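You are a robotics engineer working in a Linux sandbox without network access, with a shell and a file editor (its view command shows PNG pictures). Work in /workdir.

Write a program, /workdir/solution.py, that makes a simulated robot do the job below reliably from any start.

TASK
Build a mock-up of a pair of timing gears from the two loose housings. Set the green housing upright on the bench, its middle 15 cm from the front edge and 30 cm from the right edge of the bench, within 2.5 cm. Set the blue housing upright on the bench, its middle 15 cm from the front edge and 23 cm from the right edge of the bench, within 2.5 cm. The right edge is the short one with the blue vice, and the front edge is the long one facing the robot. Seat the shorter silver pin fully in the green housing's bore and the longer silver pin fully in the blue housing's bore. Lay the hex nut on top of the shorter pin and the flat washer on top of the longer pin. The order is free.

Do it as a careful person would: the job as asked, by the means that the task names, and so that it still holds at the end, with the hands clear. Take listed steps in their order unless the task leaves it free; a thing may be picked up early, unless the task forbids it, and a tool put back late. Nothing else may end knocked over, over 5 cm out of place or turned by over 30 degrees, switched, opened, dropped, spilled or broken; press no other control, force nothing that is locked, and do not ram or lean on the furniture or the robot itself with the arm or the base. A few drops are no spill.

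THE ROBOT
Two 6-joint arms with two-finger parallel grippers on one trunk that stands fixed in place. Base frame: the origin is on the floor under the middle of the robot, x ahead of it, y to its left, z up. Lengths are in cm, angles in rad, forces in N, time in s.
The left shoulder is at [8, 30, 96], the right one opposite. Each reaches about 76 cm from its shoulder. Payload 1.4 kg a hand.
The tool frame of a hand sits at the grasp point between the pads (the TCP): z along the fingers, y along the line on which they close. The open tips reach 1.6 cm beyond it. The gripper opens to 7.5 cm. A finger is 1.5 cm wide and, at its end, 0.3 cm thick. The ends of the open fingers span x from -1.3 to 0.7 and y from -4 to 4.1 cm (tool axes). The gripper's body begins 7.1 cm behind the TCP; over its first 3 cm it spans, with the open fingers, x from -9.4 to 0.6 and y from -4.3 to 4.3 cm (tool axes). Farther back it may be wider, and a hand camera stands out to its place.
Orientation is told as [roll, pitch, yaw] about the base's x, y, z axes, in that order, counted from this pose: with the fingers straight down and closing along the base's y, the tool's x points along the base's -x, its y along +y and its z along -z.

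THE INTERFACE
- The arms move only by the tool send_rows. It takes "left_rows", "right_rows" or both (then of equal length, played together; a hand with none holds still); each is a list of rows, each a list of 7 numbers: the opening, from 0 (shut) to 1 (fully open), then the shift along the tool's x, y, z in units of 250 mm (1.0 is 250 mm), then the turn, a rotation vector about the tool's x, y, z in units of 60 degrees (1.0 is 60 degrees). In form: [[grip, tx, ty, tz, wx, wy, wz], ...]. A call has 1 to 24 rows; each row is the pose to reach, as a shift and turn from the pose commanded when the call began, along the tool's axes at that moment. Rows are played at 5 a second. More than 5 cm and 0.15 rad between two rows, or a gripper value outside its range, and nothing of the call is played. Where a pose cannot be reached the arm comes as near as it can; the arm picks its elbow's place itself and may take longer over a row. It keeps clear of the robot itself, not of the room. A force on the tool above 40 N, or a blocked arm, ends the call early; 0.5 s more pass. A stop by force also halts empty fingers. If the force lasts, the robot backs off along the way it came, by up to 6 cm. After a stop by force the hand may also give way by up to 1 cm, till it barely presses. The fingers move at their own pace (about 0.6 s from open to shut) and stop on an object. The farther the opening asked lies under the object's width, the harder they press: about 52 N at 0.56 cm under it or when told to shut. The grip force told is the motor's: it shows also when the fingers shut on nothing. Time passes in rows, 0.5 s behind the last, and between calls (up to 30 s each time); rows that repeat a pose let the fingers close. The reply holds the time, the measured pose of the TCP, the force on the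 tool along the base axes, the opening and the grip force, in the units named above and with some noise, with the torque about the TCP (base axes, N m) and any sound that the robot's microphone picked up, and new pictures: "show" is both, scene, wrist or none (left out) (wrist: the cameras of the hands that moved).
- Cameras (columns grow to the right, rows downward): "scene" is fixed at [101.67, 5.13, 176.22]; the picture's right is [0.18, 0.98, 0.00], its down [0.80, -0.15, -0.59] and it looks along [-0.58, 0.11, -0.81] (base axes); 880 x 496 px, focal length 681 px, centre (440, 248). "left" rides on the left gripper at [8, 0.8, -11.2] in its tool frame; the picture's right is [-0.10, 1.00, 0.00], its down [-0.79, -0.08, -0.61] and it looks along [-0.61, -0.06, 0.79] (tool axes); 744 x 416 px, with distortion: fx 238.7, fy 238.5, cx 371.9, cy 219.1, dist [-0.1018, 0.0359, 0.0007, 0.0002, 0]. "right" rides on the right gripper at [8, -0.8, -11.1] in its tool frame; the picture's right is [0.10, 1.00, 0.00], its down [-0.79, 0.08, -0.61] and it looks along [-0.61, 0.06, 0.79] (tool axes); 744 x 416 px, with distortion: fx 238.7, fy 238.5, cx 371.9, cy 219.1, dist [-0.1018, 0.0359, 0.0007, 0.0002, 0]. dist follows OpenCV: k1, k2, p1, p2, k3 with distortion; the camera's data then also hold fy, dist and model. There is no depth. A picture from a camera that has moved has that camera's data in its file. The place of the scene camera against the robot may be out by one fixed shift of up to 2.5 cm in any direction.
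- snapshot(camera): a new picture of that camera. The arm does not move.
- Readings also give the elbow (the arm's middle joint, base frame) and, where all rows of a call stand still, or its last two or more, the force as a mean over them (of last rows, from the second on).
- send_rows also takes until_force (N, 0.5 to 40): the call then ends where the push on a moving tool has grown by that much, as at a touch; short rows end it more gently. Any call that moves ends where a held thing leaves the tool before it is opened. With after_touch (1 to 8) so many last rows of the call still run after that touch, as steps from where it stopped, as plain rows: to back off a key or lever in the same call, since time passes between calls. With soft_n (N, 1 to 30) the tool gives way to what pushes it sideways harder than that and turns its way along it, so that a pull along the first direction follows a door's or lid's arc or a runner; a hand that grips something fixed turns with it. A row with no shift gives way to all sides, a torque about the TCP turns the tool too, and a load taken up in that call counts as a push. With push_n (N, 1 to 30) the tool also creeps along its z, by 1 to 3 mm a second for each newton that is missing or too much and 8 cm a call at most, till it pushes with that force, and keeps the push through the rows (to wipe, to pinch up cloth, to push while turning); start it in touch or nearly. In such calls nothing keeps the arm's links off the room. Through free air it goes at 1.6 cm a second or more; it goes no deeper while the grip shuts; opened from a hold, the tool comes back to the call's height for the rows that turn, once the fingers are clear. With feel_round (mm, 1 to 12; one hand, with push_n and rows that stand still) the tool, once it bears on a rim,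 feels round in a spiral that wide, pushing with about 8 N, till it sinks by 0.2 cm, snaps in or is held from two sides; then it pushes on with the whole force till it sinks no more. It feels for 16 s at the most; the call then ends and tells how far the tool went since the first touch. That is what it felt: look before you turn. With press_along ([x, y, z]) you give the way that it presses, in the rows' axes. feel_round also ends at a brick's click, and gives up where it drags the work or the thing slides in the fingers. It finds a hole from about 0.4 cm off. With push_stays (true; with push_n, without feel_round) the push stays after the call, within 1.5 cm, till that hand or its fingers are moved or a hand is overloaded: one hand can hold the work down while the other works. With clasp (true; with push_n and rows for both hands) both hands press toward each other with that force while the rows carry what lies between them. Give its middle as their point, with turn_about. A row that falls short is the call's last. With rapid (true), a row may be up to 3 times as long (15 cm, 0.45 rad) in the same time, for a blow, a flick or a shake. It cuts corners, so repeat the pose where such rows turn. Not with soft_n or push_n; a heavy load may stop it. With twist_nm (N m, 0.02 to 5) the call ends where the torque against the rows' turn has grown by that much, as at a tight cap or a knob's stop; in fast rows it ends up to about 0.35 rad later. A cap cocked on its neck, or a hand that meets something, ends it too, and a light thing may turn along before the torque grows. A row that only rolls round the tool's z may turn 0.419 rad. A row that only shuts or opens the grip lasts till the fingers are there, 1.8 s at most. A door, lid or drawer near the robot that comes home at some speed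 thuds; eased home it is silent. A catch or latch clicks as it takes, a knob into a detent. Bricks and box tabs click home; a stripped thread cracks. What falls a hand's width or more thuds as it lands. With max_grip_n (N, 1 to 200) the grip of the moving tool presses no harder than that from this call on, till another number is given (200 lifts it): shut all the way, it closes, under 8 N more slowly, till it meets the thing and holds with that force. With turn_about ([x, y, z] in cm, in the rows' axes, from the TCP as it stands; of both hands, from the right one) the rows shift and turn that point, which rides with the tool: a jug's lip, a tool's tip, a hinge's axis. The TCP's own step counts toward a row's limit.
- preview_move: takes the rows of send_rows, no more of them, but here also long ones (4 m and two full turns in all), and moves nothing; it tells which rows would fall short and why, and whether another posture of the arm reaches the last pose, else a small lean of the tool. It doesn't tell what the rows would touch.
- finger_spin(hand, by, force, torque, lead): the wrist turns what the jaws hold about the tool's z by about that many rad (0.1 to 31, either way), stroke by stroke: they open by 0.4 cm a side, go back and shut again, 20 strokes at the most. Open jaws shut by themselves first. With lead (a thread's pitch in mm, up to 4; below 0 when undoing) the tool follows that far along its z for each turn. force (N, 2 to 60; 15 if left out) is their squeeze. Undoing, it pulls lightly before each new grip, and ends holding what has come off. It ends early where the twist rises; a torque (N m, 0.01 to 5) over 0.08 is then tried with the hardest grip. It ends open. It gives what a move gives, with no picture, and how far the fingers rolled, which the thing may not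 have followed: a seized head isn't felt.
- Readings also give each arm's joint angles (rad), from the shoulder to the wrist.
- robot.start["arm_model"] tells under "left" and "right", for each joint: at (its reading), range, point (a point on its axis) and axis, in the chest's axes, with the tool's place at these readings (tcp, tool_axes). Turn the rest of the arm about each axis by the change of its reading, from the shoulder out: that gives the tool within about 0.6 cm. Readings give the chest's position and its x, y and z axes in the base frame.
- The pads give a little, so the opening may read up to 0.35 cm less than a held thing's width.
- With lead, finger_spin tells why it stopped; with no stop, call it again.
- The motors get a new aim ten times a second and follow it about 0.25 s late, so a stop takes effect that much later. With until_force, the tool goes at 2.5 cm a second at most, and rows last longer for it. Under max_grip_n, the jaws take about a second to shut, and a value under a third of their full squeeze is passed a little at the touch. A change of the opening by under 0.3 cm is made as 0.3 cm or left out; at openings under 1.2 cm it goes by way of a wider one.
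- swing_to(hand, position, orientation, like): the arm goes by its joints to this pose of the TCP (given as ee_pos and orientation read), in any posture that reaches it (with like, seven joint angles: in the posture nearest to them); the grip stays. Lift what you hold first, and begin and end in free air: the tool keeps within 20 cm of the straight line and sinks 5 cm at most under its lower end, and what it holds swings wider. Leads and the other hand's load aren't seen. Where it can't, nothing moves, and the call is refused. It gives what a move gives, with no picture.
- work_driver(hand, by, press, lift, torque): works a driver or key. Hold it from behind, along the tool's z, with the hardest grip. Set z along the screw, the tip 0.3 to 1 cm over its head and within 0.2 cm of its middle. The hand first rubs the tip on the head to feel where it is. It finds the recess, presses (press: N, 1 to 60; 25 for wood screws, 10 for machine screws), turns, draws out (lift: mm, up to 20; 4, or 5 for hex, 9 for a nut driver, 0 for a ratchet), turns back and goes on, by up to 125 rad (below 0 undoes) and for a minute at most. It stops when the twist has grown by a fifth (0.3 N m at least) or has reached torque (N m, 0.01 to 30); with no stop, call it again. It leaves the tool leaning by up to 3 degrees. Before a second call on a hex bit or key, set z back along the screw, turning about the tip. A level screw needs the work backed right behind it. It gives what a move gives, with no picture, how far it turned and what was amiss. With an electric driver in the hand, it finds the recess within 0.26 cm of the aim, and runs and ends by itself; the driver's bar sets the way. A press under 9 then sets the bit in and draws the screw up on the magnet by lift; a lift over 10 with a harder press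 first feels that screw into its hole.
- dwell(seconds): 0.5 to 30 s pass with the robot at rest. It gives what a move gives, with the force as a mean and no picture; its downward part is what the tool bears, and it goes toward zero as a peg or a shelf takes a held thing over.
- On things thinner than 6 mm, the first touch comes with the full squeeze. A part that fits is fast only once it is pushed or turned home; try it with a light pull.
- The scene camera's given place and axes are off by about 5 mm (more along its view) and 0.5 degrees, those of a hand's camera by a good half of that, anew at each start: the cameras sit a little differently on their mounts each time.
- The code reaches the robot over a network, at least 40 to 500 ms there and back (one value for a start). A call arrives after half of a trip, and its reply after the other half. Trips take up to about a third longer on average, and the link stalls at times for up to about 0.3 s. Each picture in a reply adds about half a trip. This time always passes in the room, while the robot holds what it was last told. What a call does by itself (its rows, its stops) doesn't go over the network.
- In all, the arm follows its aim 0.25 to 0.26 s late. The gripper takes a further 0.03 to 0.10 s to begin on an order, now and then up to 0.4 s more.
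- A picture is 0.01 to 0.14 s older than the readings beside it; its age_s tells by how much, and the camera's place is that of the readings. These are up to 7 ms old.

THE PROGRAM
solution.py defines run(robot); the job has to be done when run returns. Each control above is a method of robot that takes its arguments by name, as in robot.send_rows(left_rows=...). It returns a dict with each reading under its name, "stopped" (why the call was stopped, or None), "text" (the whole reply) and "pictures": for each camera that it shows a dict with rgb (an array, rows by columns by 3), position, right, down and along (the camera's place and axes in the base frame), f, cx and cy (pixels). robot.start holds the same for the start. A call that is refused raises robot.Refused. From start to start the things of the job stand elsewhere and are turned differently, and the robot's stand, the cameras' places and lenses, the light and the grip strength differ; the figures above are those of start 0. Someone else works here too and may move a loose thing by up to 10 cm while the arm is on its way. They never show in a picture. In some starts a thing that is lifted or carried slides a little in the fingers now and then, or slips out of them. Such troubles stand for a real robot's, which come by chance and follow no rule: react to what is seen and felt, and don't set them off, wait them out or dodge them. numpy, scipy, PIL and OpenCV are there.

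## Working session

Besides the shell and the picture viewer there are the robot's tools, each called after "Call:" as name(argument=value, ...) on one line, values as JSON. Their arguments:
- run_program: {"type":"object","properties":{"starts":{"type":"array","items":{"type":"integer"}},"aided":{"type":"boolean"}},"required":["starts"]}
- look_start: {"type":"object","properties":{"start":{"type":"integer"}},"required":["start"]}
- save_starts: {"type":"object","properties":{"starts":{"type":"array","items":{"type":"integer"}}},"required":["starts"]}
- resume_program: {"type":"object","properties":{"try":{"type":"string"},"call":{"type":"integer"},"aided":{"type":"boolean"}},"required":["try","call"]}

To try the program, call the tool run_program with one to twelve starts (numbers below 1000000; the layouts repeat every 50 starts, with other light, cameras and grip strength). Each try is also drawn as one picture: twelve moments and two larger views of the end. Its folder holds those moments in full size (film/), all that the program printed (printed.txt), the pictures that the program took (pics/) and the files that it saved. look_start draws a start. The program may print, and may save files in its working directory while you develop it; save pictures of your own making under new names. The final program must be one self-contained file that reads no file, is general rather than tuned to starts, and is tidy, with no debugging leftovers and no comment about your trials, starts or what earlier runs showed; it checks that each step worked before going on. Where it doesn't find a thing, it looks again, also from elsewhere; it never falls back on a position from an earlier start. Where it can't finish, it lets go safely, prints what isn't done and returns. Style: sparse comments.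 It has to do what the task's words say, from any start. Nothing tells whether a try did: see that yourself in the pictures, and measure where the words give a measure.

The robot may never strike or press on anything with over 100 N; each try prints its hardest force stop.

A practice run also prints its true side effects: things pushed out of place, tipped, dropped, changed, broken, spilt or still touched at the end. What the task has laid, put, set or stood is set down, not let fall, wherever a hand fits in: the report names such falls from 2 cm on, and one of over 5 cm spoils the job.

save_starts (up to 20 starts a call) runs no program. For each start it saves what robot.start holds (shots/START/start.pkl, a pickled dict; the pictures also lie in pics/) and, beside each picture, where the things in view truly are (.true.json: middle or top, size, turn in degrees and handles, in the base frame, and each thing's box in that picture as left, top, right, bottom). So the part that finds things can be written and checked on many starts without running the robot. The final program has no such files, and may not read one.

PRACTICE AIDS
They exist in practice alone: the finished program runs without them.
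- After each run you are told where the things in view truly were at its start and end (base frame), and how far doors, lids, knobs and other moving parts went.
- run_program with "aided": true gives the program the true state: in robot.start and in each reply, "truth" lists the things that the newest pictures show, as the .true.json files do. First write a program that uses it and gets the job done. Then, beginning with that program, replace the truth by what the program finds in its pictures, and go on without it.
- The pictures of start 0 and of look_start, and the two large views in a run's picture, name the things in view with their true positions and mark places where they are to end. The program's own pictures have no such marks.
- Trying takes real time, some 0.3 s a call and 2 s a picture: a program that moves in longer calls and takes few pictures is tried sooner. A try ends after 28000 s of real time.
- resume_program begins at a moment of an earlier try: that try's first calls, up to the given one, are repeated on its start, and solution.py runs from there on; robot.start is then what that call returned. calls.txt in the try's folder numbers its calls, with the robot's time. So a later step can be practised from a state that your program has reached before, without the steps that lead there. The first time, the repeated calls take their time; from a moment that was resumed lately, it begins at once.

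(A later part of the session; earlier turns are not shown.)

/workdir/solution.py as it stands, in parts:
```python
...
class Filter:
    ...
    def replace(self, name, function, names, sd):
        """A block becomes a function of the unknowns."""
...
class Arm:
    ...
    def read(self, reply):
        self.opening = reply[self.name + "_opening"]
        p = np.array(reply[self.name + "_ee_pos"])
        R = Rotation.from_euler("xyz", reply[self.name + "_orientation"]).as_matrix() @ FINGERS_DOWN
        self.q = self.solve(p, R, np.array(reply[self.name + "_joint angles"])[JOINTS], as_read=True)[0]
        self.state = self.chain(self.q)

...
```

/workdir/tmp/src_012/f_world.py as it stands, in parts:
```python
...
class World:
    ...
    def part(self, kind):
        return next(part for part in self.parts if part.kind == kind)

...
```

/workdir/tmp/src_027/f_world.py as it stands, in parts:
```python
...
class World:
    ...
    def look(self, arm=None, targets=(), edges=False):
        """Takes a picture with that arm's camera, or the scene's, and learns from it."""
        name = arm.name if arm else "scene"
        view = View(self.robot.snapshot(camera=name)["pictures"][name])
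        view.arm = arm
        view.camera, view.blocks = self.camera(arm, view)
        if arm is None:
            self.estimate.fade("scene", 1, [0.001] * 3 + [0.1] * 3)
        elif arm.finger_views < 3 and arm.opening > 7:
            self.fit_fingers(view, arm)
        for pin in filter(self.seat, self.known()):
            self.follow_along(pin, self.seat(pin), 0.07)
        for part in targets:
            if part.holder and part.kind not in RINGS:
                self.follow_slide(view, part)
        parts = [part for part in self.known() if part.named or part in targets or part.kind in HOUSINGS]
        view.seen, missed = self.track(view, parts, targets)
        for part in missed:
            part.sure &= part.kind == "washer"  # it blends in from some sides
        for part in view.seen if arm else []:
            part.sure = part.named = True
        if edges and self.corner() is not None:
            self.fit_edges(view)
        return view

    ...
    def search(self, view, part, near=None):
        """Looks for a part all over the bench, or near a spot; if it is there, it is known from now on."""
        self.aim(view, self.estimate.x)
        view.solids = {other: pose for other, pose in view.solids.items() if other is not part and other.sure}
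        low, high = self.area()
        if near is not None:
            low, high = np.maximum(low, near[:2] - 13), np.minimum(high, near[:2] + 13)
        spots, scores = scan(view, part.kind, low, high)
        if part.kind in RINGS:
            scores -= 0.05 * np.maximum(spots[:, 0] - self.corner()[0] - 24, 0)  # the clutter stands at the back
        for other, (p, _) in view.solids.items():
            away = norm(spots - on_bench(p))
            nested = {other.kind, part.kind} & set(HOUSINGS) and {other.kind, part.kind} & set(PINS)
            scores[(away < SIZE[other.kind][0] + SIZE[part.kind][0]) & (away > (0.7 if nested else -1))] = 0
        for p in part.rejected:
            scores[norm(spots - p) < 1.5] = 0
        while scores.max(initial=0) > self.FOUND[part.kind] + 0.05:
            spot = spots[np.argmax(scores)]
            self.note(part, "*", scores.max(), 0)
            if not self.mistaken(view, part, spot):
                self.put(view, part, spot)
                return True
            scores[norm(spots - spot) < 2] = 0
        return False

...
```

Call:
run_program(starts=[32,34,76,78,80,82,84,85,120,121,122,123], aided=true)

```text
start 32: the program ran to its end; ended at 387 s after 211 calls; force stops 0; side effects: none; picture: runs/031_start32/film.png
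truly, at the start (base frame, cm): spare bearing housing middle [46.1, 13.5, 83.0], turned 5.0 degrees; right bench top top [51.0, 34.0, 82.0], turned -90.0 degrees; chipped bearing housing middle [43.4, -19.8, 83.1], turned -34.0 degrees; short aluminium pin middle [49.5, 28.9, 84.4], turned -41.0 degrees; bore top [46.1, 13.5, 82.0], turned 25.0 degrees; aluminium pin middle [54.2, -18.7, 84.8], turned 51.0 degrees; bore top [43.4, -19.8, 82.0], turned -46.0 degrees; nut middle [40.8, 3.8, 82.4], turned 15.0 degrees; washer middle [38.5, -0.1, 82.1], turned 76.0 degrees; vice screw bar middle [75.0, -32.5, 86.6], turned to 0.0 degrees (shut 0.0, open 200.0); vice jaw middle [75.0, -23.7, 88.4], slid to 0.0 (shut 0.0, open 8.0); parts scale tare button middle [66.4, 25.5, 83.9], slid to -0.0 (shut 0.0, open 0.2)
truly, at the end (base frame, cm): spare bearing housing middle [51.9, 3.9, 83.0], turned -3.0 degrees; right bench top top [51.0, 34.0, 82.0], turned -90.0 degrees; chipped bearing housing middle [52.3, -3.5, 83.1], turned -21.0 degrees; short aluminium pin middle [51.9, 3.9, 84.4], turned -64.0 degrees; bore top [51.9, 3.9, 82.0], turned 17.0 degrees; aluminium pin middle [52.3, -3.4, 84.8], turned 68.0 degrees; bore top [52.3, -3.5, 82.0], turned -33.0 degrees; nut middle [52.1, 3.8, 87.2], turned 30.0 degrees; washer middle [52.4, -3.6, 87.8], turned 74.0 degrees; parts scale tare button middle [66.4, 25.5, 83.9], slid to -0.0 (shut 0.0, open 0.2)
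truly, parts that move: vice screw bar turns from 0 (shut) to 200 (open) degrees: 0 at the start, 0 to 0 on the way, 0 at the end; vice jaw slides from 0 (shut) to 80 (open) mm: 0 at the start, 0 to 0 on the way, 0 at the end; parts scale tare button slides from 0 (shut) to 2 (open) mm: -0 at the start, -0 to -0 on the way, -0 at the end; spray bottle trigger turns from 0 (shut) to 20 (open) degrees: -0 at the start, -0 to -0 on the way, -0 at the end
blue 0.6 green 0.1 short 0.0 z2.4 long 0.1 z2.8 nut 0.2 z5.2 washer 0.2 z5.8
looks 63 cpu 29 []

start 34: the program ran to its end; ended at 360 s after 222 calls; force stops 0; side effects: none; picture: runs/031_start34/film.png
truly, at the start (base frame, cm): spare bearing housing middle [46.3, 23.3, 83.0], turned -16.0 degrees; right bench top top [51.0, 29.0, 82.0], turned -90.0 degrees; chipped bearing housing middle [45.3, -11.7, 83.1], turned 98.0 degrees; short aluminium pin middle [54.3, 6.4, 84.4], turned 79.0 degrees; bore top [46.3, 23.3, 82.0], turned 4.0 degrees; aluminium pin middle [64.5, -22.9, 84.8], turned -62.0 degrees; bore top [45.3, -11.7, 82.0], turned 86.0 degrees; nut middle [41.5, 15.3, 82.4], turned -53.0 degrees; washer middle [41.8, -4.5, 82.1], turned 41.0 degrees
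truly, at the end (base frame, cm): spare bearing housing middle [52.1, -0.7, 83.0], turned -64.0 degrees; right bench top top [51.0, 29.0, 82.0], turned -90.0 degrees; chipped bearing housing middle [52.2, -8.1, 83.1], turned 98.0 degrees; short aluminium pin middle [52.1, -0.8, 84.4], turned 72.0 degrees; bore top [52.1, -0.7, 82.0], turned -44.0 degrees; aluminium pin middle [52.2, -8.1, 84.8], turned -34.0 degrees; bore top [52.2, -8.1, 82.0], turned 86.0 degrees; nut middle [52.2, -0.8, 87.2], turned -63.0 degrees; washer middle [51.9, -8.4, 87.8], turned 31.0 degrees; parts scale tare button middle [66.4, 20.5, 83.9], slid to -0.0 (shut 0.0, open 0.2)
truly, parts that move: parts scale tare button slides from 0 (shut) to 2 (open) mm: -0 at the start, -0 to -0 on the way, -0 at the end; vice jaw slides from 0 (shut) to 80 (open) mm: 0 at the start, 0 to 0 on the way, 0 at the end; spray bottle trigger turns from 0 (shut) to 20 (open) degrees: -0 at the start, -0 to -0 on the way, -0 at the end; vice screw bar turns from 0 (shut) to 200 (open) degrees: 0 at the start, 0 to 0 on the way, 0 at the end; third right small parts cabinet drawer slides from 0 (shut) to 125 (open) mm: 0 at the start, 0 to 0 on the way, 0 at the end; bottom right small parts cabinet drawer slides from 0 (shut) to 125 (open) mm: 0 at the start, 0 to 0 on the way, 0 at the end
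blue 0.2 green 0.3 short 0.1 z2.4 long 0.0 z2.8 nut 0.1 z5.2 washer 0.4 z5.8
looks 66 cpu 32 []

start 76: the program ran to its end; ended at 360 s after 210 calls; force stops 0; side effects: none; picture: runs/031_start76/film.png
truly, at the start (base frame, cm): spare bearing housing middle [45.7, 22.1, 83.0], turned 57.0 degrees; right bench top top [51.0, 29.0, 82.0], turned -90.0 degrees; chipped bearing housing middle [46.2, -16.9, 83.1], turned 180.0 degrees; short aluminium pin middle [48.3, 13.4, 84.4], turned -112.0 degrees; bore top [45.7, 22.1, 82.0], turned 77.0 degrees; aluminium pin middle [64.2, -19.9, 84.8], turned -52.0 degrees; bore top [46.2, -16.9, 82.0], turned 168.0 degrees; nut middle [46.2, 8.1, 82.4], turned 73.0 degrees; washer middle [52.9, -19.7, 82.1], turned 62.0 degrees; parts scale tare button middle [66.4, 20.5, 83.9], slid to -0.0 (shut 0.0, open 0.2)
truly, at the end (base frame, cm): spare bearing housing middle [52.0, -1.2, 83.0], turned 36.0 degrees; right bench top top [51.0, 29.0, 82.0], turned -90.0 degrees; chipped bearing housing middle [52.0, -8.2, 83.1], turned -174.0 degrees; short aluminium pin middle [52.0, -1.2, 84.4], turned -124.0 degrees; bore top [52.0, -1.2, 82.0], turned 56.0 degrees; aluminium pin middle [52.0, -8.2, 84.8], turned -26.0 degrees; bore top [52.0, -8.2, 82.0], turned 174.0 degrees; nut middle [51.9, -1.3, 87.2], turned 63.0 degrees; washer middle [52.0, -8.2, 87.8], turned 74.0 degrees; parts scale tare button middle [66.4, 20.5, 83.9], slid to -0.0 (shut 0.0, open 0.2)
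truly, parts that move: parts scale tare button slides from 0 (shut) to 2 (open) mm: -0 at the start, -0 to -0 on the way, -0 at the end; vice jaw slides from 0 (shut) to 80 (open) mm: 0 at the start, 0 to 0 on the way, 0 at the end; vice screw bar turns from 0 (shut) to 200 (open) degrees: 0 at the start, 0 to 0 on the way, 0 at the end; spray bottle trigger turns from 0 (shut) to 20 (open) degrees: -0 at the start, -0 to -0 on the way, -0 at the end; third right small parts cabinet drawer slides from 0 (shut) to 125 (open) mm: 0 at the start, 0 to 0 on the way, 0 at the end
blue 0.2 green 0.2 short 0.0 z2.4 long 0.0 z2.8 nut 0.1 z5.2 washer 0.0 z5.8
looks 61 cpu 29 []

start 78: the program ran to its end; ended at 377 s after 217 calls; force stops 0; side effects: none; picture: runs/031_start78/film.png
truly, at the start (base frame, cm): spare bearing housing middle [50.0, 31.7, 83.0], turned -160.0 degrees; right bench top top [56.0, 34.0, 82.0], turned -90.0 degrees; chipped bearing housing middle [52.0, -16.0, 83.1], turned -90.0 degrees; short aluminium pin middle [65.3, 26.1, 84.4], turned -15.0 degrees; bore top [50.0, 31.7, 82.0], turned -140.0 degrees; aluminium pin middle [62.4, -3.7, 84.8], turned -79.0 degrees; bore top [52.0, -16.0, 82.0], turned -102.0 degrees; nut middle [49.1, 15.1, 82.4], turned 1.0 degrees; washer middle [45.3, 1.8, 82.1], turned -87.0 degrees; vice screw bar middle [80.0, -32.5, 86.6], turned to 0.0 degrees (shut 0.0, open 200.0); vice jaw middle [80.0, -23.7, 88.4], slid to 0.0 (shut 0.0, open 8.0)
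truly, at the end (base frame, cm): spare bearing housing middle [57.3, 4.3, 83.0], turned 170.0 degrees; right bench top top [56.0, 34.0, 82.0], turned -90.0 degrees; chipped bearing housing middle [57.1, -3.1, 83.1], turned -78.0 degrees; short aluminium pin middle [57.2, 4.3, 84.4], turned -38.0 degrees; bore top [57.3, 4.3, 82.0], turned -170.0 degrees; aluminium pin middle [57.1, -3.2, 84.8], turned -76.0 degrees; bore top [57.1, -3.1, 82.0], turned -90.0 degrees; nut middle [57.4, 4.1, 87.2], turned 10.0 degrees; washer middle [57.3, -3.2, 87.8], turned -109.0 degrees
truly, parts that move: vice screw bar turns from 0 (shut) to 200 (open) degrees: 0 at the start, 0 to 0 on the way, 0 at the end; vice jaw slides from 0 (shut) to 80 (open) mm: 0 at the start, 0 to 0 on the way, 0 at the end; spray bottle trigger turns from 0 (shut) to 20 (open) degrees: -0 at the start, -0 to -0 on the way, -0 at the end; parts scale tare button slides from 0 (shut) to 2 (open) mm: -0 at the start, -0 to -0 on the way, -0 at the end
blue 0.1 green 0.4 short 0.1 z2.4 long 0.1 z2.8 nut 0.3 z5.2 washer 0.2 z5.8
looks 60 cpu 30 []

start 80: the program ran to its end; ended at 424 s after 216 calls; force stops 0; side effects: none; picture: runs/031_start80/film.png
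truly, at the start (base frame, cm): spare bearing housing middle [52.1, 21.8, 83.0], turned 137.0 degrees; right bench top top [56.0, 29.0, 82.0], turned -90.0 degrees; chipped bearing housing middle [50.1, -16.8, 83.1], turned 7.0 degrees; short aluminium pin middle [66.1, 21.0, 84.4], turned 10.0 degrees; bore top [52.1, 21.8, 82.0], turned 157.0 degrees; aluminium pin middle [57.7, -17.6, 84.8], turned -70.0 degrees; bore top [50.1, -16.8, 82.0], turned -5.0 degrees; nut middle [47.0, -6.9, 82.4], turned 3.0 degrees; washer middle [44.2, -13.6, 82.1], turned -171.0 degrees
truly, at the end (base frame, cm): spare bearing housing middle [57.0, -1.3, 83.0], turned 114.0 degrees; right bench top top [56.0, 29.0, 82.0], turned -90.0 degrees; chipped bearing housing middle [57.3, -8.4, 83.1], turned 11.0 degrees; short aluminium pin middle [57.1, -1.3, 84.4], turned -23.0 degrees; bore top [57.0, -1.3, 82.0], turned 134.0 degrees; aluminium pin middle [57.4, -8.3, 84.8], turned -61.0 degrees; bore top [57.3, -8.4, 82.0], turned -1.0 degrees; nut middle [57.1, -1.4, 87.2], turned 30.0 degrees; washer middle [57.2, -8.4, 87.8], turned -172.0 degrees
truly, parts that move: vice jaw slides from 0 (shut) to 80 (open) mm: 0 at the start, 0 to 0 on the way, 0 at the end; vice screw bar turns from 0 (shut) to 200 (open) degrees: 0 at the start, 0 to 0 on the way, 0 at the end; spray bottle trigger turns from 0 (shut) to 20 (open) degrees: -0 at the start, -0 to -0 on the way, -0 at the end; parts scale tare button slides from 0 (shut) to 2 (open) mm: -0 at the start, -0 to -0 on the way, -0 at the end
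blue 0.5 green 0.3 short 0.1 z2.4 long 0.1 z2.8 nut 0.1 z5.2 washer 0.2 z5.8
looks 64 cpu 33 []

start 82: the program ran to its end; ended at 396 s after 196 calls; force stops 0; side effects: none; picture: runs/031_start82/film.png
truly, at the start (base frame, cm): spare bearing housing middle [46.1, 13.5, 83.0], turned 5.0 degrees; right bench top top [51.0, 34.0, 82.0], turned -90.0 degrees; chipped bearing housing middle [43.4, -19.8, 83.1], turned -34.0 degrees; short aluminium pin middle [49.5, 28.9, 84.4], turned -41.0 degrees; bore top [46.1, 13.5, 82.0], turned 25.0 degrees; aluminium pin middle [54.2, -18.7, 84.8], turned 51.0 degrees; bore top [43.4, -19.8, 82.0], turned -46.0 degrees; nut middle [40.8, 3.8, 82.4], turned 15.0 degrees; washer middle [38.5, -0.1, 82.1], turned 76.0 degrees; parts scale tare button middle [66.4, 25.5, 83.9], slid to -0.0 (shut 0.0, open 0.2); sponge middle [69.0, 13.0, 83.6]; vice screw bar middle [75.0, -32.5, 86.6], turned to 0.0 degrees (shut 0.0, open 200.0); vice jaw middle [75.0, -23.7, 88.4], slid to 0.0 (shut 0.0, open 8.0); parts scale middle [75.0, 31.0, 82.9], turned -90.0 degrees; pad of batch cards middle [70.0, 50.0, 82.4], turned -93.0 degrees
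truly, at the end (base frame, cm): spare bearing housing middle [51.8, 3.9, 83.0], turned -2.0 degrees; right bench top top [51.0, 34.0, 82.0], turned -90.0 degrees; chipped bearing housing middle [52.2, -3.2, 83.1], turned -19.0 degrees; short aluminium pin middle [51.8, 3.9, 84.4], turned -80.0 degrees; bore top [51.8, 3.9, 82.0], turned 18.0 degrees; aluminium pin middle [52.2, -3.3, 84.8], turned 69.0 degrees; bore top [52.2, -3.2, 82.0], turned -31.0 degrees; nut middle [51.9, 4.2, 87.2], turned 32.0 degrees; washer middle [52.1, -3.3, 87.8], turned 74.0 degrees; parts scale tare button middle [66.4, 25.5, 83.9], slid to -0.0 (shut 0.0, open 0.2)
truly, parts that move: parts scale tare button slides from 0 (shut) to 2 (open) mm: -0 at the start, -0 to -0 on the way, -0 at the end; vice screw bar turns from 0 (shut) to 200 (open) degrees: 0 at the start, 0 to 0 on the way, 0 at the end; vice jaw slides from 0 (shut) to 80 (open) mm: 0 at the start, 0 to 0 on the way, 0 at the end; spray bottle trigger turns from 0 (shut) to 20 (open) degrees: -0 at the start, -0 to -0 on the way, -0 at the end
blue 0.3 green 0.2 short 0.0 z2.4 long 0.1 z2.8 nut 0.3 z5.2 washer 0.1 z5.8
looks 61 cpu 28 []

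start 84: the program ran to its end; ended at 347 s after 209 calls; force stops 0; side effects: none; picture: runs/031_start84/film.png
truly, at the start (base frame, cm): spare bearing housing middle [46.3, 23.3, 83.0], turned -16.0 degrees; right bench top top [51.0, 29.0, 82.0], turned -90.0 degrees; chipped bearing housing middle [45.3, -11.7, 83.1], turned 98.0 degrees; short aluminium pin middle [54.3, 6.4, 84.4], turned 79.0 degrees; bore top [46.3, 23.3, 82.0], turned 4.0 degrees; aluminium pin middle [64.5, -22.9, 84.8], turned -62.0 degrees; bore top [45.3, -11.7, 82.0], turned 86.0 degrees; nut middle [41.5, 15.3, 82.4], turned -53.0 degrees; washer middle [41.8, -4.5, 82.1], turned 41.0 degrees; parts scale tare button middle [66.4, 20.5, 83.9], slid to -0.0 (shut 0.0, open 0.2)
truly, at the end (base frame, cm): spare bearing housing middle [52.0, -1.0, 83.0], turned -29.0 degrees; right bench top top [51.0, 29.0, 82.0], turned -90.0 degrees; chipped bearing housing middle [52.1, -8.2, 83.1], turned 98.0 degrees; short aluminium pin middle [52.0, -1.0, 84.4], turned 72.0 degrees; bore top [52.0, -1.0, 82.0], turned -9.0 degrees; aluminium pin middle [52.2, -8.2, 84.8], turned -34.0 degrees; bore top [52.1, -8.2, 82.0], turned 86.0 degrees; nut middle [52.0, -1.3, 87.2], turned -35.0 degrees; washer middle [51.9, -8.3, 87.8], turned 32.0 degrees; parts scale tare button middle [66.4, 20.5, 83.9], slid to -0.0 (shut 0.0, open 0.2)
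truly, parts that move: parts scale tare button slides from 0 (shut) to 2 (open) mm: -0 at the start, -0 to -0 on the way, -0 at the end; vice jaw slides from 0 (shut) to 80 (open) mm: 0 at the start, 0 to 0 on the way, 0 at the end; vice screw bar turns from 0 (shut) to 200 (open) degrees: 0 at the start, 0 to 0 on the way, 0 at the end; spray bottle trigger turns from 0 (shut) to 20 (open) degrees: -0 at the start, -0 to -0 on the way, -0 at the end; third right small parts cabinet drawer slides from 0 (shut) to 125 (open) mm: 0 at the start, 0 to 0 on the way, 0 at the end; bottom right small parts cabinet drawer slides from 0 (shut) to 125 (open) mm: 0 at the start, 0 to 0 on the way, 0 at the end
blue 0.2 green 0.0 short 0.0 z2.4 long 0.1 z2.8 nut 0.3 z5.2 washer 0.3 z5.8
looks 60 cpu 28 []

start 85: the program ran to its end; ended at 419 s after 224 calls; force stops 0; side effects: none; picture: runs/031_start85/film.png
truly, at the start (base frame, cm): spare bearing housing middle [51.2, 19.8, 83.0], turned 8.0 degrees; right bench top top [51.0, 34.0, 82.0], turned -90.0 degrees; chipped bearing housing middle [49.1, -12.7, 83.1], turned -108.0 degrees; short aluminium pin middle [57.2, 25.9, 84.4], turned 24.0 degrees; bore top [51.2, 19.8, 82.0], turned 28.0 degrees; aluminium pin middle [63.3, 1.8, 84.8], turned 177.0 degrees; bore top [49.1, -12.7, 82.0], turned -120.0 degrees; nut middle [45.7, -2.5, 82.4], turned -97.0 degrees; washer middle [42.0, -7.5, 82.1], turned -16.0 degrees
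truly, at the end (base frame, cm): spare bearing housing middle [51.7, 4.4, 83.0], turned -18.0 degrees; right bench top top [51.0, 34.0, 82.0], turned -90.0 degrees; chipped bearing housing middle [51.9, -3.3, 83.1], turned -98.0 degrees; short aluminium pin middle [51.7, 4.3, 84.4], turned -7.0 degrees; bore top [51.7, 4.4, 82.0], turned 2.0 degrees; aluminium pin middle [51.9, -3.3, 84.8], turned 157.0 degrees; bore top [51.9, -3.3, 82.0], turned -110.0 degrees; nut middle [51.7, 4.3, 87.2], turned -89.0 degrees; washer middle [52.1, -3.4, 87.8], turned -15.0 degrees; parts scale tare button middle [66.4, 25.5, 83.9], slid to -0.0 (shut 0.0, open 0.2)
truly, parts that move: parts scale tare button slides from 0 (shut) to 2 (open) mm: -0 at the start, -0 to -0 on the way, -0 at the end; vice jaw slides from 0 (shut) to 80 (open) mm: 0 at the start, 0 to 0 on the way, 0 at the end; vice screw bar turns from 0 (shut) to 200 (open) degrees: 0 at the start, 0 to 0 on the way, 0 at the end; spray bottle trigger turns from 0 (shut) to 20 (open) degrees: -0 at the start, -0 to -0 on the way, -0 at the end
blue 0.3 green 0.5 short 0.1 z2.4 long 0.0 z2.8 nut 0.0 z5.2 washer 0.2 z5.8
looks 66 cpu 35 []

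start 120: the program ran to its end; ended at 375 s after 192 calls; force stops 0; side effects: none; picture: runs/031_start120/film.png
truly, at the start (base frame, cm): spare bearing housing middle [45.0, 29.5, 83.0], turned -141.0 degrees; right bench top top [51.0, 34.0, 82.0], turned -90.0 degrees; chipped bearing housing middle [44.0, -11.0, 83.1], turned -1.0 degrees; short aluminium pin middle [51.7, 24.6, 84.4], turned -155.0 degrees; bore top [45.0, 29.5, 82.0], turned -121.0 degrees; aluminium pin middle [55.3, -16.2, 84.8], turned 47.0 degrees; bore top [44.0, -11.0, 82.0], turned -13.0 degrees; nut middle [44.3, -2.4, 82.4], turned 4.0 degrees; washer middle [41.0, 6.2, 82.1], turned -92.0 degrees; vice screw bar middle [75.0, -32.5, 86.6], turned to 0.0 degrees (shut 0.0, open 200.0); vice jaw middle [75.0, -23.7, 88.4], slid to 0.0 (shut 0.0, open 8.0)
truly, at the end (base frame, cm): spare bearing housing middle [52.2, 4.3, 83.0], turned -169.0 degrees; right bench top top [51.0, 34.0, 82.0], turned -90.0 degrees; chipped bearing housing middle [51.9, -3.4, 83.1], turned 1.0 degrees; short aluminium pin middle [52.3, 4.3, 84.4], turned -177.0 degrees; bore top [52.2, 4.3, 82.0], turned -149.0 degrees; aluminium pin middle [51.9, -3.4, 84.8], turned 61.0 degrees; bore top [51.9, -3.4, 82.0], turned -11.0 degrees; nut middle [52.1, 4.3, 87.2], turned 30.0 degrees; washer middle [51.7, -3.6, 87.8], turned -107.0 degrees; parts scale tare button middle [66.4, 25.5, 83.9], slid to -0.0 (shut 0.0, open 0.2)
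truly, parts that move: vice screw bar turns from 0 (shut) to 200 (open) degrees: 0 at the start, 0 to 0 on the way, 0 at the end; vice jaw slides from 0 (shut) to 80 (open) mm: 0 at the start, 0 to 0 on the way, 0 at the end; parts scale tare button slides from 0 (shut) to 2 (open) mm: -0 at the start, -0 to -0 on the way, -0 at the end; spray bottle trigger turns from 0 (shut) to 20 (open) degrees: -0 at the start, -0 to -0 on the way, -0 at the end
blue 0.4 green 0.4 short 0.1 z2.4 long 0.0 z2.8 nut 0.2 z5.2 washer 0.3 z5.8
looks 59 cpu 28 []

start 121: the program ran to its end; ended at 365 s after 215 calls; force stops 0; side effects: none; picture: runs/031_start121/film.png
truly, at the start (base frame, cm): spare bearing housing middle [45.4, 8.2, 83.0], turned -53.0 degrees; right bench top top [51.0, 34.0, 82.0], turned -90.0 degrees; chipped bearing housing middle [43.1, -17.1, 83.1], turned 89.0 degrees; short aluminium pin middle [53.0, 24.3, 84.4], turned -150.0 degrees; bore top [45.4, 8.2, 82.0], turned -33.0 degrees; aluminium pin middle [61.4, 1.7, 84.8], turned -95.0 degrees; bore top [43.1, -17.1, 82.0], turned 77.0 degrees; nut middle [38.5, -1.2, 82.4], turned 75.0 degrees; washer middle [40.0, 2.6, 82.1], turned 170.0 degrees
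truly, at the end (base frame, cm): spare bearing housing middle [52.4, 4.4, 83.0], turned -21.0 degrees; right bench top top [51.0, 34.0, 82.0], turned -90.0 degrees; chipped bearing housing middle [51.9, -3.3, 83.1], turned 100.0 degrees; short aluminium pin middle [52.4, 4.5, 84.4], turned -173.0 degrees; bore top [52.4, 4.4, 82.0], turned -1.0 degrees; aluminium pin middle [51.9, -3.3, 84.8], turned -124.0 degrees; bore top [51.9, -3.3, 82.0], turned 88.0 degrees; nut middle [52.7, 4.3, 87.2], turned 91.0 degrees; washer middle [51.6, -3.6, 87.8], turned 157.0 degrees; parts scale tare button middle [66.4, 25.5, 83.9], slid to -0.0 (shut 0.0, open 0.2)
truly, parts that move: parts scale tare button slides from 0 (shut) to 2 (open) mm: -0 at the start, -0 to -0 on the way, -0 at the end; vice jaw slides from 0 (shut) to 80 (open) mm: 0 at the start, 0 to 0 on the way, 0 at the end; vice screw bar turns from 0 (shut) to 200 (open) degrees: 0 at the start, 0 to 0 on the way, 0 at the end; spray bottle trigger turns from 0 (shut) to 20 (open) degrees: -0 at the start, -0 to -0 on the way, -0 at the end
blue 0.3 green 0.6 short 0.1 z2.4 long 0.0 z2.8 nut 0.4 z5.2 washer 0.4 z5.8
looks 60 cpu 30 []

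start 122: the program ran to its end; ended at 359 s after 197 calls; force stops 0; side effects: none; picture: runs/031_start122/film.png
truly, at the start (base frame, cm): spare bearing housing middle [49.5, 11.9, 83.0], turned -180.0 degrees; right bench top top [56.0, 29.0, 82.0], turned -90.0 degrees; chipped bearing housing middle [50.4, -27.1, 83.1], turned 50.0 degrees; short aluminium pin middle [61.3, 13.1, 84.4], turned -22.0 degrees; bore top [49.5, 11.9, 82.0], turned -160.0 degrees; aluminium pin middle [68.2, -27.2, 84.8], turned -117.0 degrees; bore top [50.4, -27.1, 82.0], turned 38.0 degrees; nut middle [49.4, -6.6, 82.4], turned -143.0 degrees; washer middle [54.4, -14.7, 82.1], turned 151.0 degrees
truly, at the end (base frame, cm): spare bearing housing middle [56.8, -0.9, 83.0], turned 170.0 degrees; right bench top top [56.0, 29.0, 82.0], turned -90.0 degrees; chipped bearing housing middle [56.8, -8.3, 83.1], turned 71.0 degrees; short aluminium pin middle [56.8, -0.9, 84.4], turned -37.0 degrees; bore top [56.8, -0.9, 82.0], turned -170.0 degrees; aluminium pin middle [56.8, -8.3, 84.8], turned -97.0 degrees; bore top [56.8, -8.3, 82.0], turned 59.0 degrees; nut middle [56.9, -0.8, 87.2], turned -150.0 degrees; washer middle [56.8, -8.3, 87.8], turned 160.0 degrees
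truly, parts that move: vice jaw slides from 0 (shut) to 80 (open) mm: 0 at the start, 0 to 0 on the way, 0 at the end; vice screw bar turns from 0 (shut) to 200 (open) degrees: 0 at the start, 0 to 0 on the way, 0 at the end; parts scale tare button slides from 0 (shut) to 2 (open) mm: -0 at the start, -0 to -0 on the way, -0 at the end; spray bottle trigger turns from 0 (shut) to 20 (open) degrees: -0 at the start, -0 to -0 on the way, -0 at the end; bottom right small parts cabinet drawer slides from 0 (shut) to 125 (open) mm: 0 at the start, 0 to 0 on the way, 0 at the end
blue 0.4 green 0.2 short 0.0 z2.4 long 0.0 z2.8 nut 0.1 z5.2 washer 0.0 z5.8
looks 63 cpu 33 []

start 123: the program ran to its end; ended at 366 s after 209 calls; force stops 0; side effects: none; picture: runs/031_start123/film.png
truly, at the start (base frame, cm): spare bearing housing middle [51.5, 17.2, 83.0], turned 170.0 degrees; right bench top top [56.0, 24.0, 82.0], turned -90.0 degrees; chipped bearing housing middle [52.8, -27.6, 83.1], turned -84.0 degrees; short aluminium pin middle [60.6, 21.0, 84.4], turned -38.0 degrees; bore top [51.5, 17.2, 82.0], turned -170.0 degrees; aluminium pin middle [59.6, -19.1, 84.8], turned -130.0 degrees; bore top [52.8, -27.6, 82.0], turned -96.0 degrees; nut middle [52.0, 1.3, 82.4], turned -111.0 degrees; washer middle [47.6, -18.9, 82.1], turned 131.0 degrees
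truly, at the end (base frame, cm): spare bearing housing middle [57.1, -5.7, 83.0], turned 160.0 degrees; right bench top top [56.0, 24.0, 82.0], turned -90.0 degrees; chipped bearing housing middle [56.9, -13.3, 83.1], turned -80.0 degrees; short aluminium pin middle [57.1, -5.8, 84.4], turned -64.0 degrees; bore top [57.1, -5.7, 82.0], turned -180.0 degrees; aluminium pin middle [56.9, -13.4, 84.8], turned -123.0 degrees; bore top [56.9, -13.3, 82.0], turned -92.0 degrees; nut middle [57.1, -5.8, 87.2], turned -154.0 degrees; washer middle [57.2, -13.1, 87.8], turned 125.0 degrees
truly, parts that move: vice jaw slides from 0 (shut) to 80 (open) mm: 0 at the start, 0 to 0 on the way, 0 at the end; vice screw bar turns from 0 (shut) to 200 (open) degrees: 0 at the start, 0 to 0 on the way, 0 at the end; spray bottle trigger turns from 0 (shut) to 20 (open) degrees: -0 at the start, -0 to -0 on the way, -0 at the end; parts scale tare button slides from 0 (shut) to 2 (open) mm: -0 at the start, -0 to -0 on the way, -0 at the end
blue 0.3 green 0.3 short 0.1 z2.4 long 0.1 z2.8 nut 0.0 z5.2 washer 0.4 z5.8
looks 60 cpu 28 []
```

```bash
cd /workdir; cat tmp/moves.py; python3 tmp/moves.py $(ls runs | grep -E '^0(28|29|31)_') | cut -c1-200 | head -60
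```

```text
# moves.py run : calls in which a part moved that the hand did not hold
exec(open('/workdir/tmp/lib.py').read())
for run in sys.argv[1:]:
    L,W=load(run);prev=None;print('==',run)
    for i,(n,kw,rep,T) in enumerate(L['calls'],1):
        if prev:
            out=[]
            for k in T:
                if k not in prev: continue
                d=np.array(T[k][0])-prev[k][0]
                held=any(rep.get(a+'_opening',9)<2*SIZE[k][0]+.3 and norm(np.array(rep[a+'_ee_pos'])-T[k][0])<4 for a in('left','right'))
                if norm(d)>.45 and not held: out.append('%s %s t%s'%(k,d,T[k][1]))
            if out: print('  ',i,n,[len(v) for k,v in kw.items() if 'rows' in k],*out)
        prev=T
== 028_start20
   103 send_rows [3] blue [-0.6 -0.3  0. ] t0
   106 send_rows [15] blue [0.6 0.4 0. ] t0
== 028_start21
   36 send_rows [7] blue [ 4.7 -0.9  0. ] t0
   38 send_rows [6] blue [ 4.6 -1.  -0.1] t0
   94 send_rows [7] long [-0.4  0.1  0.6] t1
   96 send_rows [10] long [-4.5 -2.5 -0.4] t1
   98 send_rows [8] long [-0.3  0.   2.3] t1
   100 send_rows [9] long [-4.2 -2.8 -0.3] t1
   102 send_rows [12] long [-0.6  0.1  0.2] t13
   106 send_rows [3] long [-0.2  0.2 -0.9] t14
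   114 send_rows [6] long [-0.4  0.2 -0.4] t14
   115 send_rows [3] blue [-0.4  0.2  0.1] t0
   116 send_rows [18] long [ 0.5  0.  -1.4] t2
   117 send_rows [3] blue [ 0.6 -0.4  0. ] t0 long [ 0.6 -0.4 -0.2] t1
   139 send_rows [12] short [-0.8  0.2 -0.3] t15
   144 send_rows [3] short [-0.1  0.1 -0.8] t15
   145 send_rows [3] short [-0.7  0.4 -0.4] t13
   146 send_rows [15] green [0.5 0.  0. ] t0
   161 send_rows [7] nut [-0.1  0.1  1.1] t0
== 028_start22
== 028_start23
   35 send_rows [9] blue [ 5.5 -1.6  0. ] t0
   107 send_rows [6] blue [0.3 0.4 0. ] t0
== 028_start24
   100 send_rows [3] blue [-0.6 -0.2  0. ] t0
   101 send_rows [15] blue [1.4 0.3 0. ] t0
   115 send_rows [3] blue [0.6 0.3 0. ] t0
   148 send_rows [18] green [-0.8  0.3  0. ] t0
== 028_start25
   25 send_rows [13] short [9.4 1.  0. ] t0
   118 send_rows [6] blue [0.5 0.1 0. ] t0
== 028_start26
== 028_start27
== 028_start28
   53 send_rows [9] blue [ 0.7 -0.3  0.1] t0
   54 snapshot [] blue [ 4.3 -1.7  0. ] t0
   122 send_rows [3] blue [-0.6 -0.4  0.1] t0
   124 send_rows [3] blue [0.5 0.2 0. ] t0
== 028_start29
   98 send_rows [16] blue [0.1 0.6 0. ] t0
== 028_start30
== 028_start31
   29 send_rows [15] short [0.4 9.1 0. ] t0
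== 029_start32
   181 send_rows [12] washer [ 4.5 -1.1 -1.1] t0
== 029_start33
   20 send_rows [13] short [-7.4  6.5  0. ] t0
   118 send_rows [3] blue [-0.6 -0.1  0. ] t0
   120 send_rows [15] blue [0.6 0.2 0. ] t0
   209 send_rows [1] washer [-0.1  0.  -0.5] t0
== 029_start34
   36 send_rows [9] blue [6.2 0.4 0. ] t0
   143 send_rows [3] green [ 0.4 -0.3  0. ] t0
   211 send_rows [13] washer [-0.2  0.7 -1.2] t0
== 029_start35
   106 send_rows [6] blue [-0.4  0.4  0.1] t0
== 029_start36
   20 send_rows [13] short [-2.7  4.9  0. ] t0
```

```bash
cd /workdir; python3 - <<'E'
def sub(f,a,b):
    t=open(f).read(); assert t.count(a)==1,(f,a,t.count(a)); open(f,'w').write(t.replace(a,b))
sub('src/f_world.py','  # the clutter stands at the back','')
sub('src/f_world.py','''            part.sure &= part.kind == "washer"  # it blends in from some sides''','''            part.sure &= part.kind == "washer"  # too faint for one miss to count''')
E
./build.sh; wc solution.py; awk 'length>120{print FILENAME": "FNR": "length}' solution.py; grep -n -i -E "say|note\(|truth|debug|pickle|open\(|trial|start [0-9]" solution.py; grep -n "#" solution.py | grep -v -e '-----' | cut -c1-170; python3 - <<'E'
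import ast,collections,re
src=open('/workdir/solution.py').read();t=ast.parse(src)
words=collections.Counter(re.findall(r'[A-Za-z_]\w*',src))
for n in ast.walk(t):
    if isinstance(n,(ast.FunctionDef,ast.ClassDef)) and words[n.name]<2: print('unused def',n.name)
    if isinstance(n,ast.Attribute) and isinstance(n.ctx,ast.Store) and words[n.attr]<2: print('unused attr',n.attr)
    if isinstance(n,ast.FunctionDef):
        st={x.id for x in ast.walk(n) if isinstance(x,ast.Name) and isinstance(x.ctx,ast.Store)}|{a.arg for a in n.args.args}
        ld={x.id for x in ast.walk(n) if isinstance(x,ast.Name) and isinstance(x.ctx,ast.Load)}
        if st-ld-{'_','self'}: print(n.name,'unused',st-ld-{'_','self'})
for n in t.body:
    if isinstance(n,ast.Assign):
        for x in ast.walk(n.targets[0]):
            if isinstance(x,ast.Name) and words[x.id]<2: print('unused const',x.id)
print('docstrings',sum(1 for n in ast.walk(t) if isinstance(n,(ast.FunctionDef,ast.ClassDef)) and ast.get_docstring(n)),'of',sum(1 for n in ast.walk(t) if isinstance(n,(ast.FunctionDef,ast.ClassDef))))
E
```

```text
 1560  9432 74679 solution.py
16:# Radius where it is gripped, and height.
219:        if kind == "blue":  # one corner is chipped: leave out both that it may be
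314:    if kind == "washer" and spots[:, 2].mean() > BENCH + 3:  # the bare pin has the same rim, but no hole
375:    length = level(top + rim) - level(foot + base) + 0.08  # with the chamfers
475:        self.slack = np.zeros(6)  # the part of the joints' lag that is due to friction
476:        self.sag = np.zeros(6)  # the rest of it, in free air
678:        self.tilt = 0.0  # of the fingers that took it
679:        self.known = False  # it has a place in the filter
680:        self.named = False  # a close view has shown that the thing there is this part
681:        self.sure = False  # a close view has shown it there, and none has missed it since
782:            part.sure &= part.kind == "washer"  # too faint for one miss to count
852:        if part.kind in PINS:  # only a close view tells their lengths apart
915:        for part in list(seen):  # a ring that is up in the air shows that its pin is under it
1008:# The point of the pads (tool x, z) that goes on the part's axis, the tips' height over its foot, the squeeze.
1025:    if kind == "washer":  # of leaning fingers, only the lowest corner reaches it
1213:        if part.kind in HOUSINGS:  # a little apart, so that one flange can't land on the other
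1298:            hover = 0.35 * (part.kind == "nut")  # tips that touch the bench can't be shifted sideways
1302:        for force in [4] * (part.kind == "washer") + [GRIP[part.kind][3]]:  # a hard first touch can flick it away
1485:        if self.stretch(self.place(part)) > 60:  # the hand that reaches it leans too far to finish with it
unused def run
docstrings 77 of 160
```

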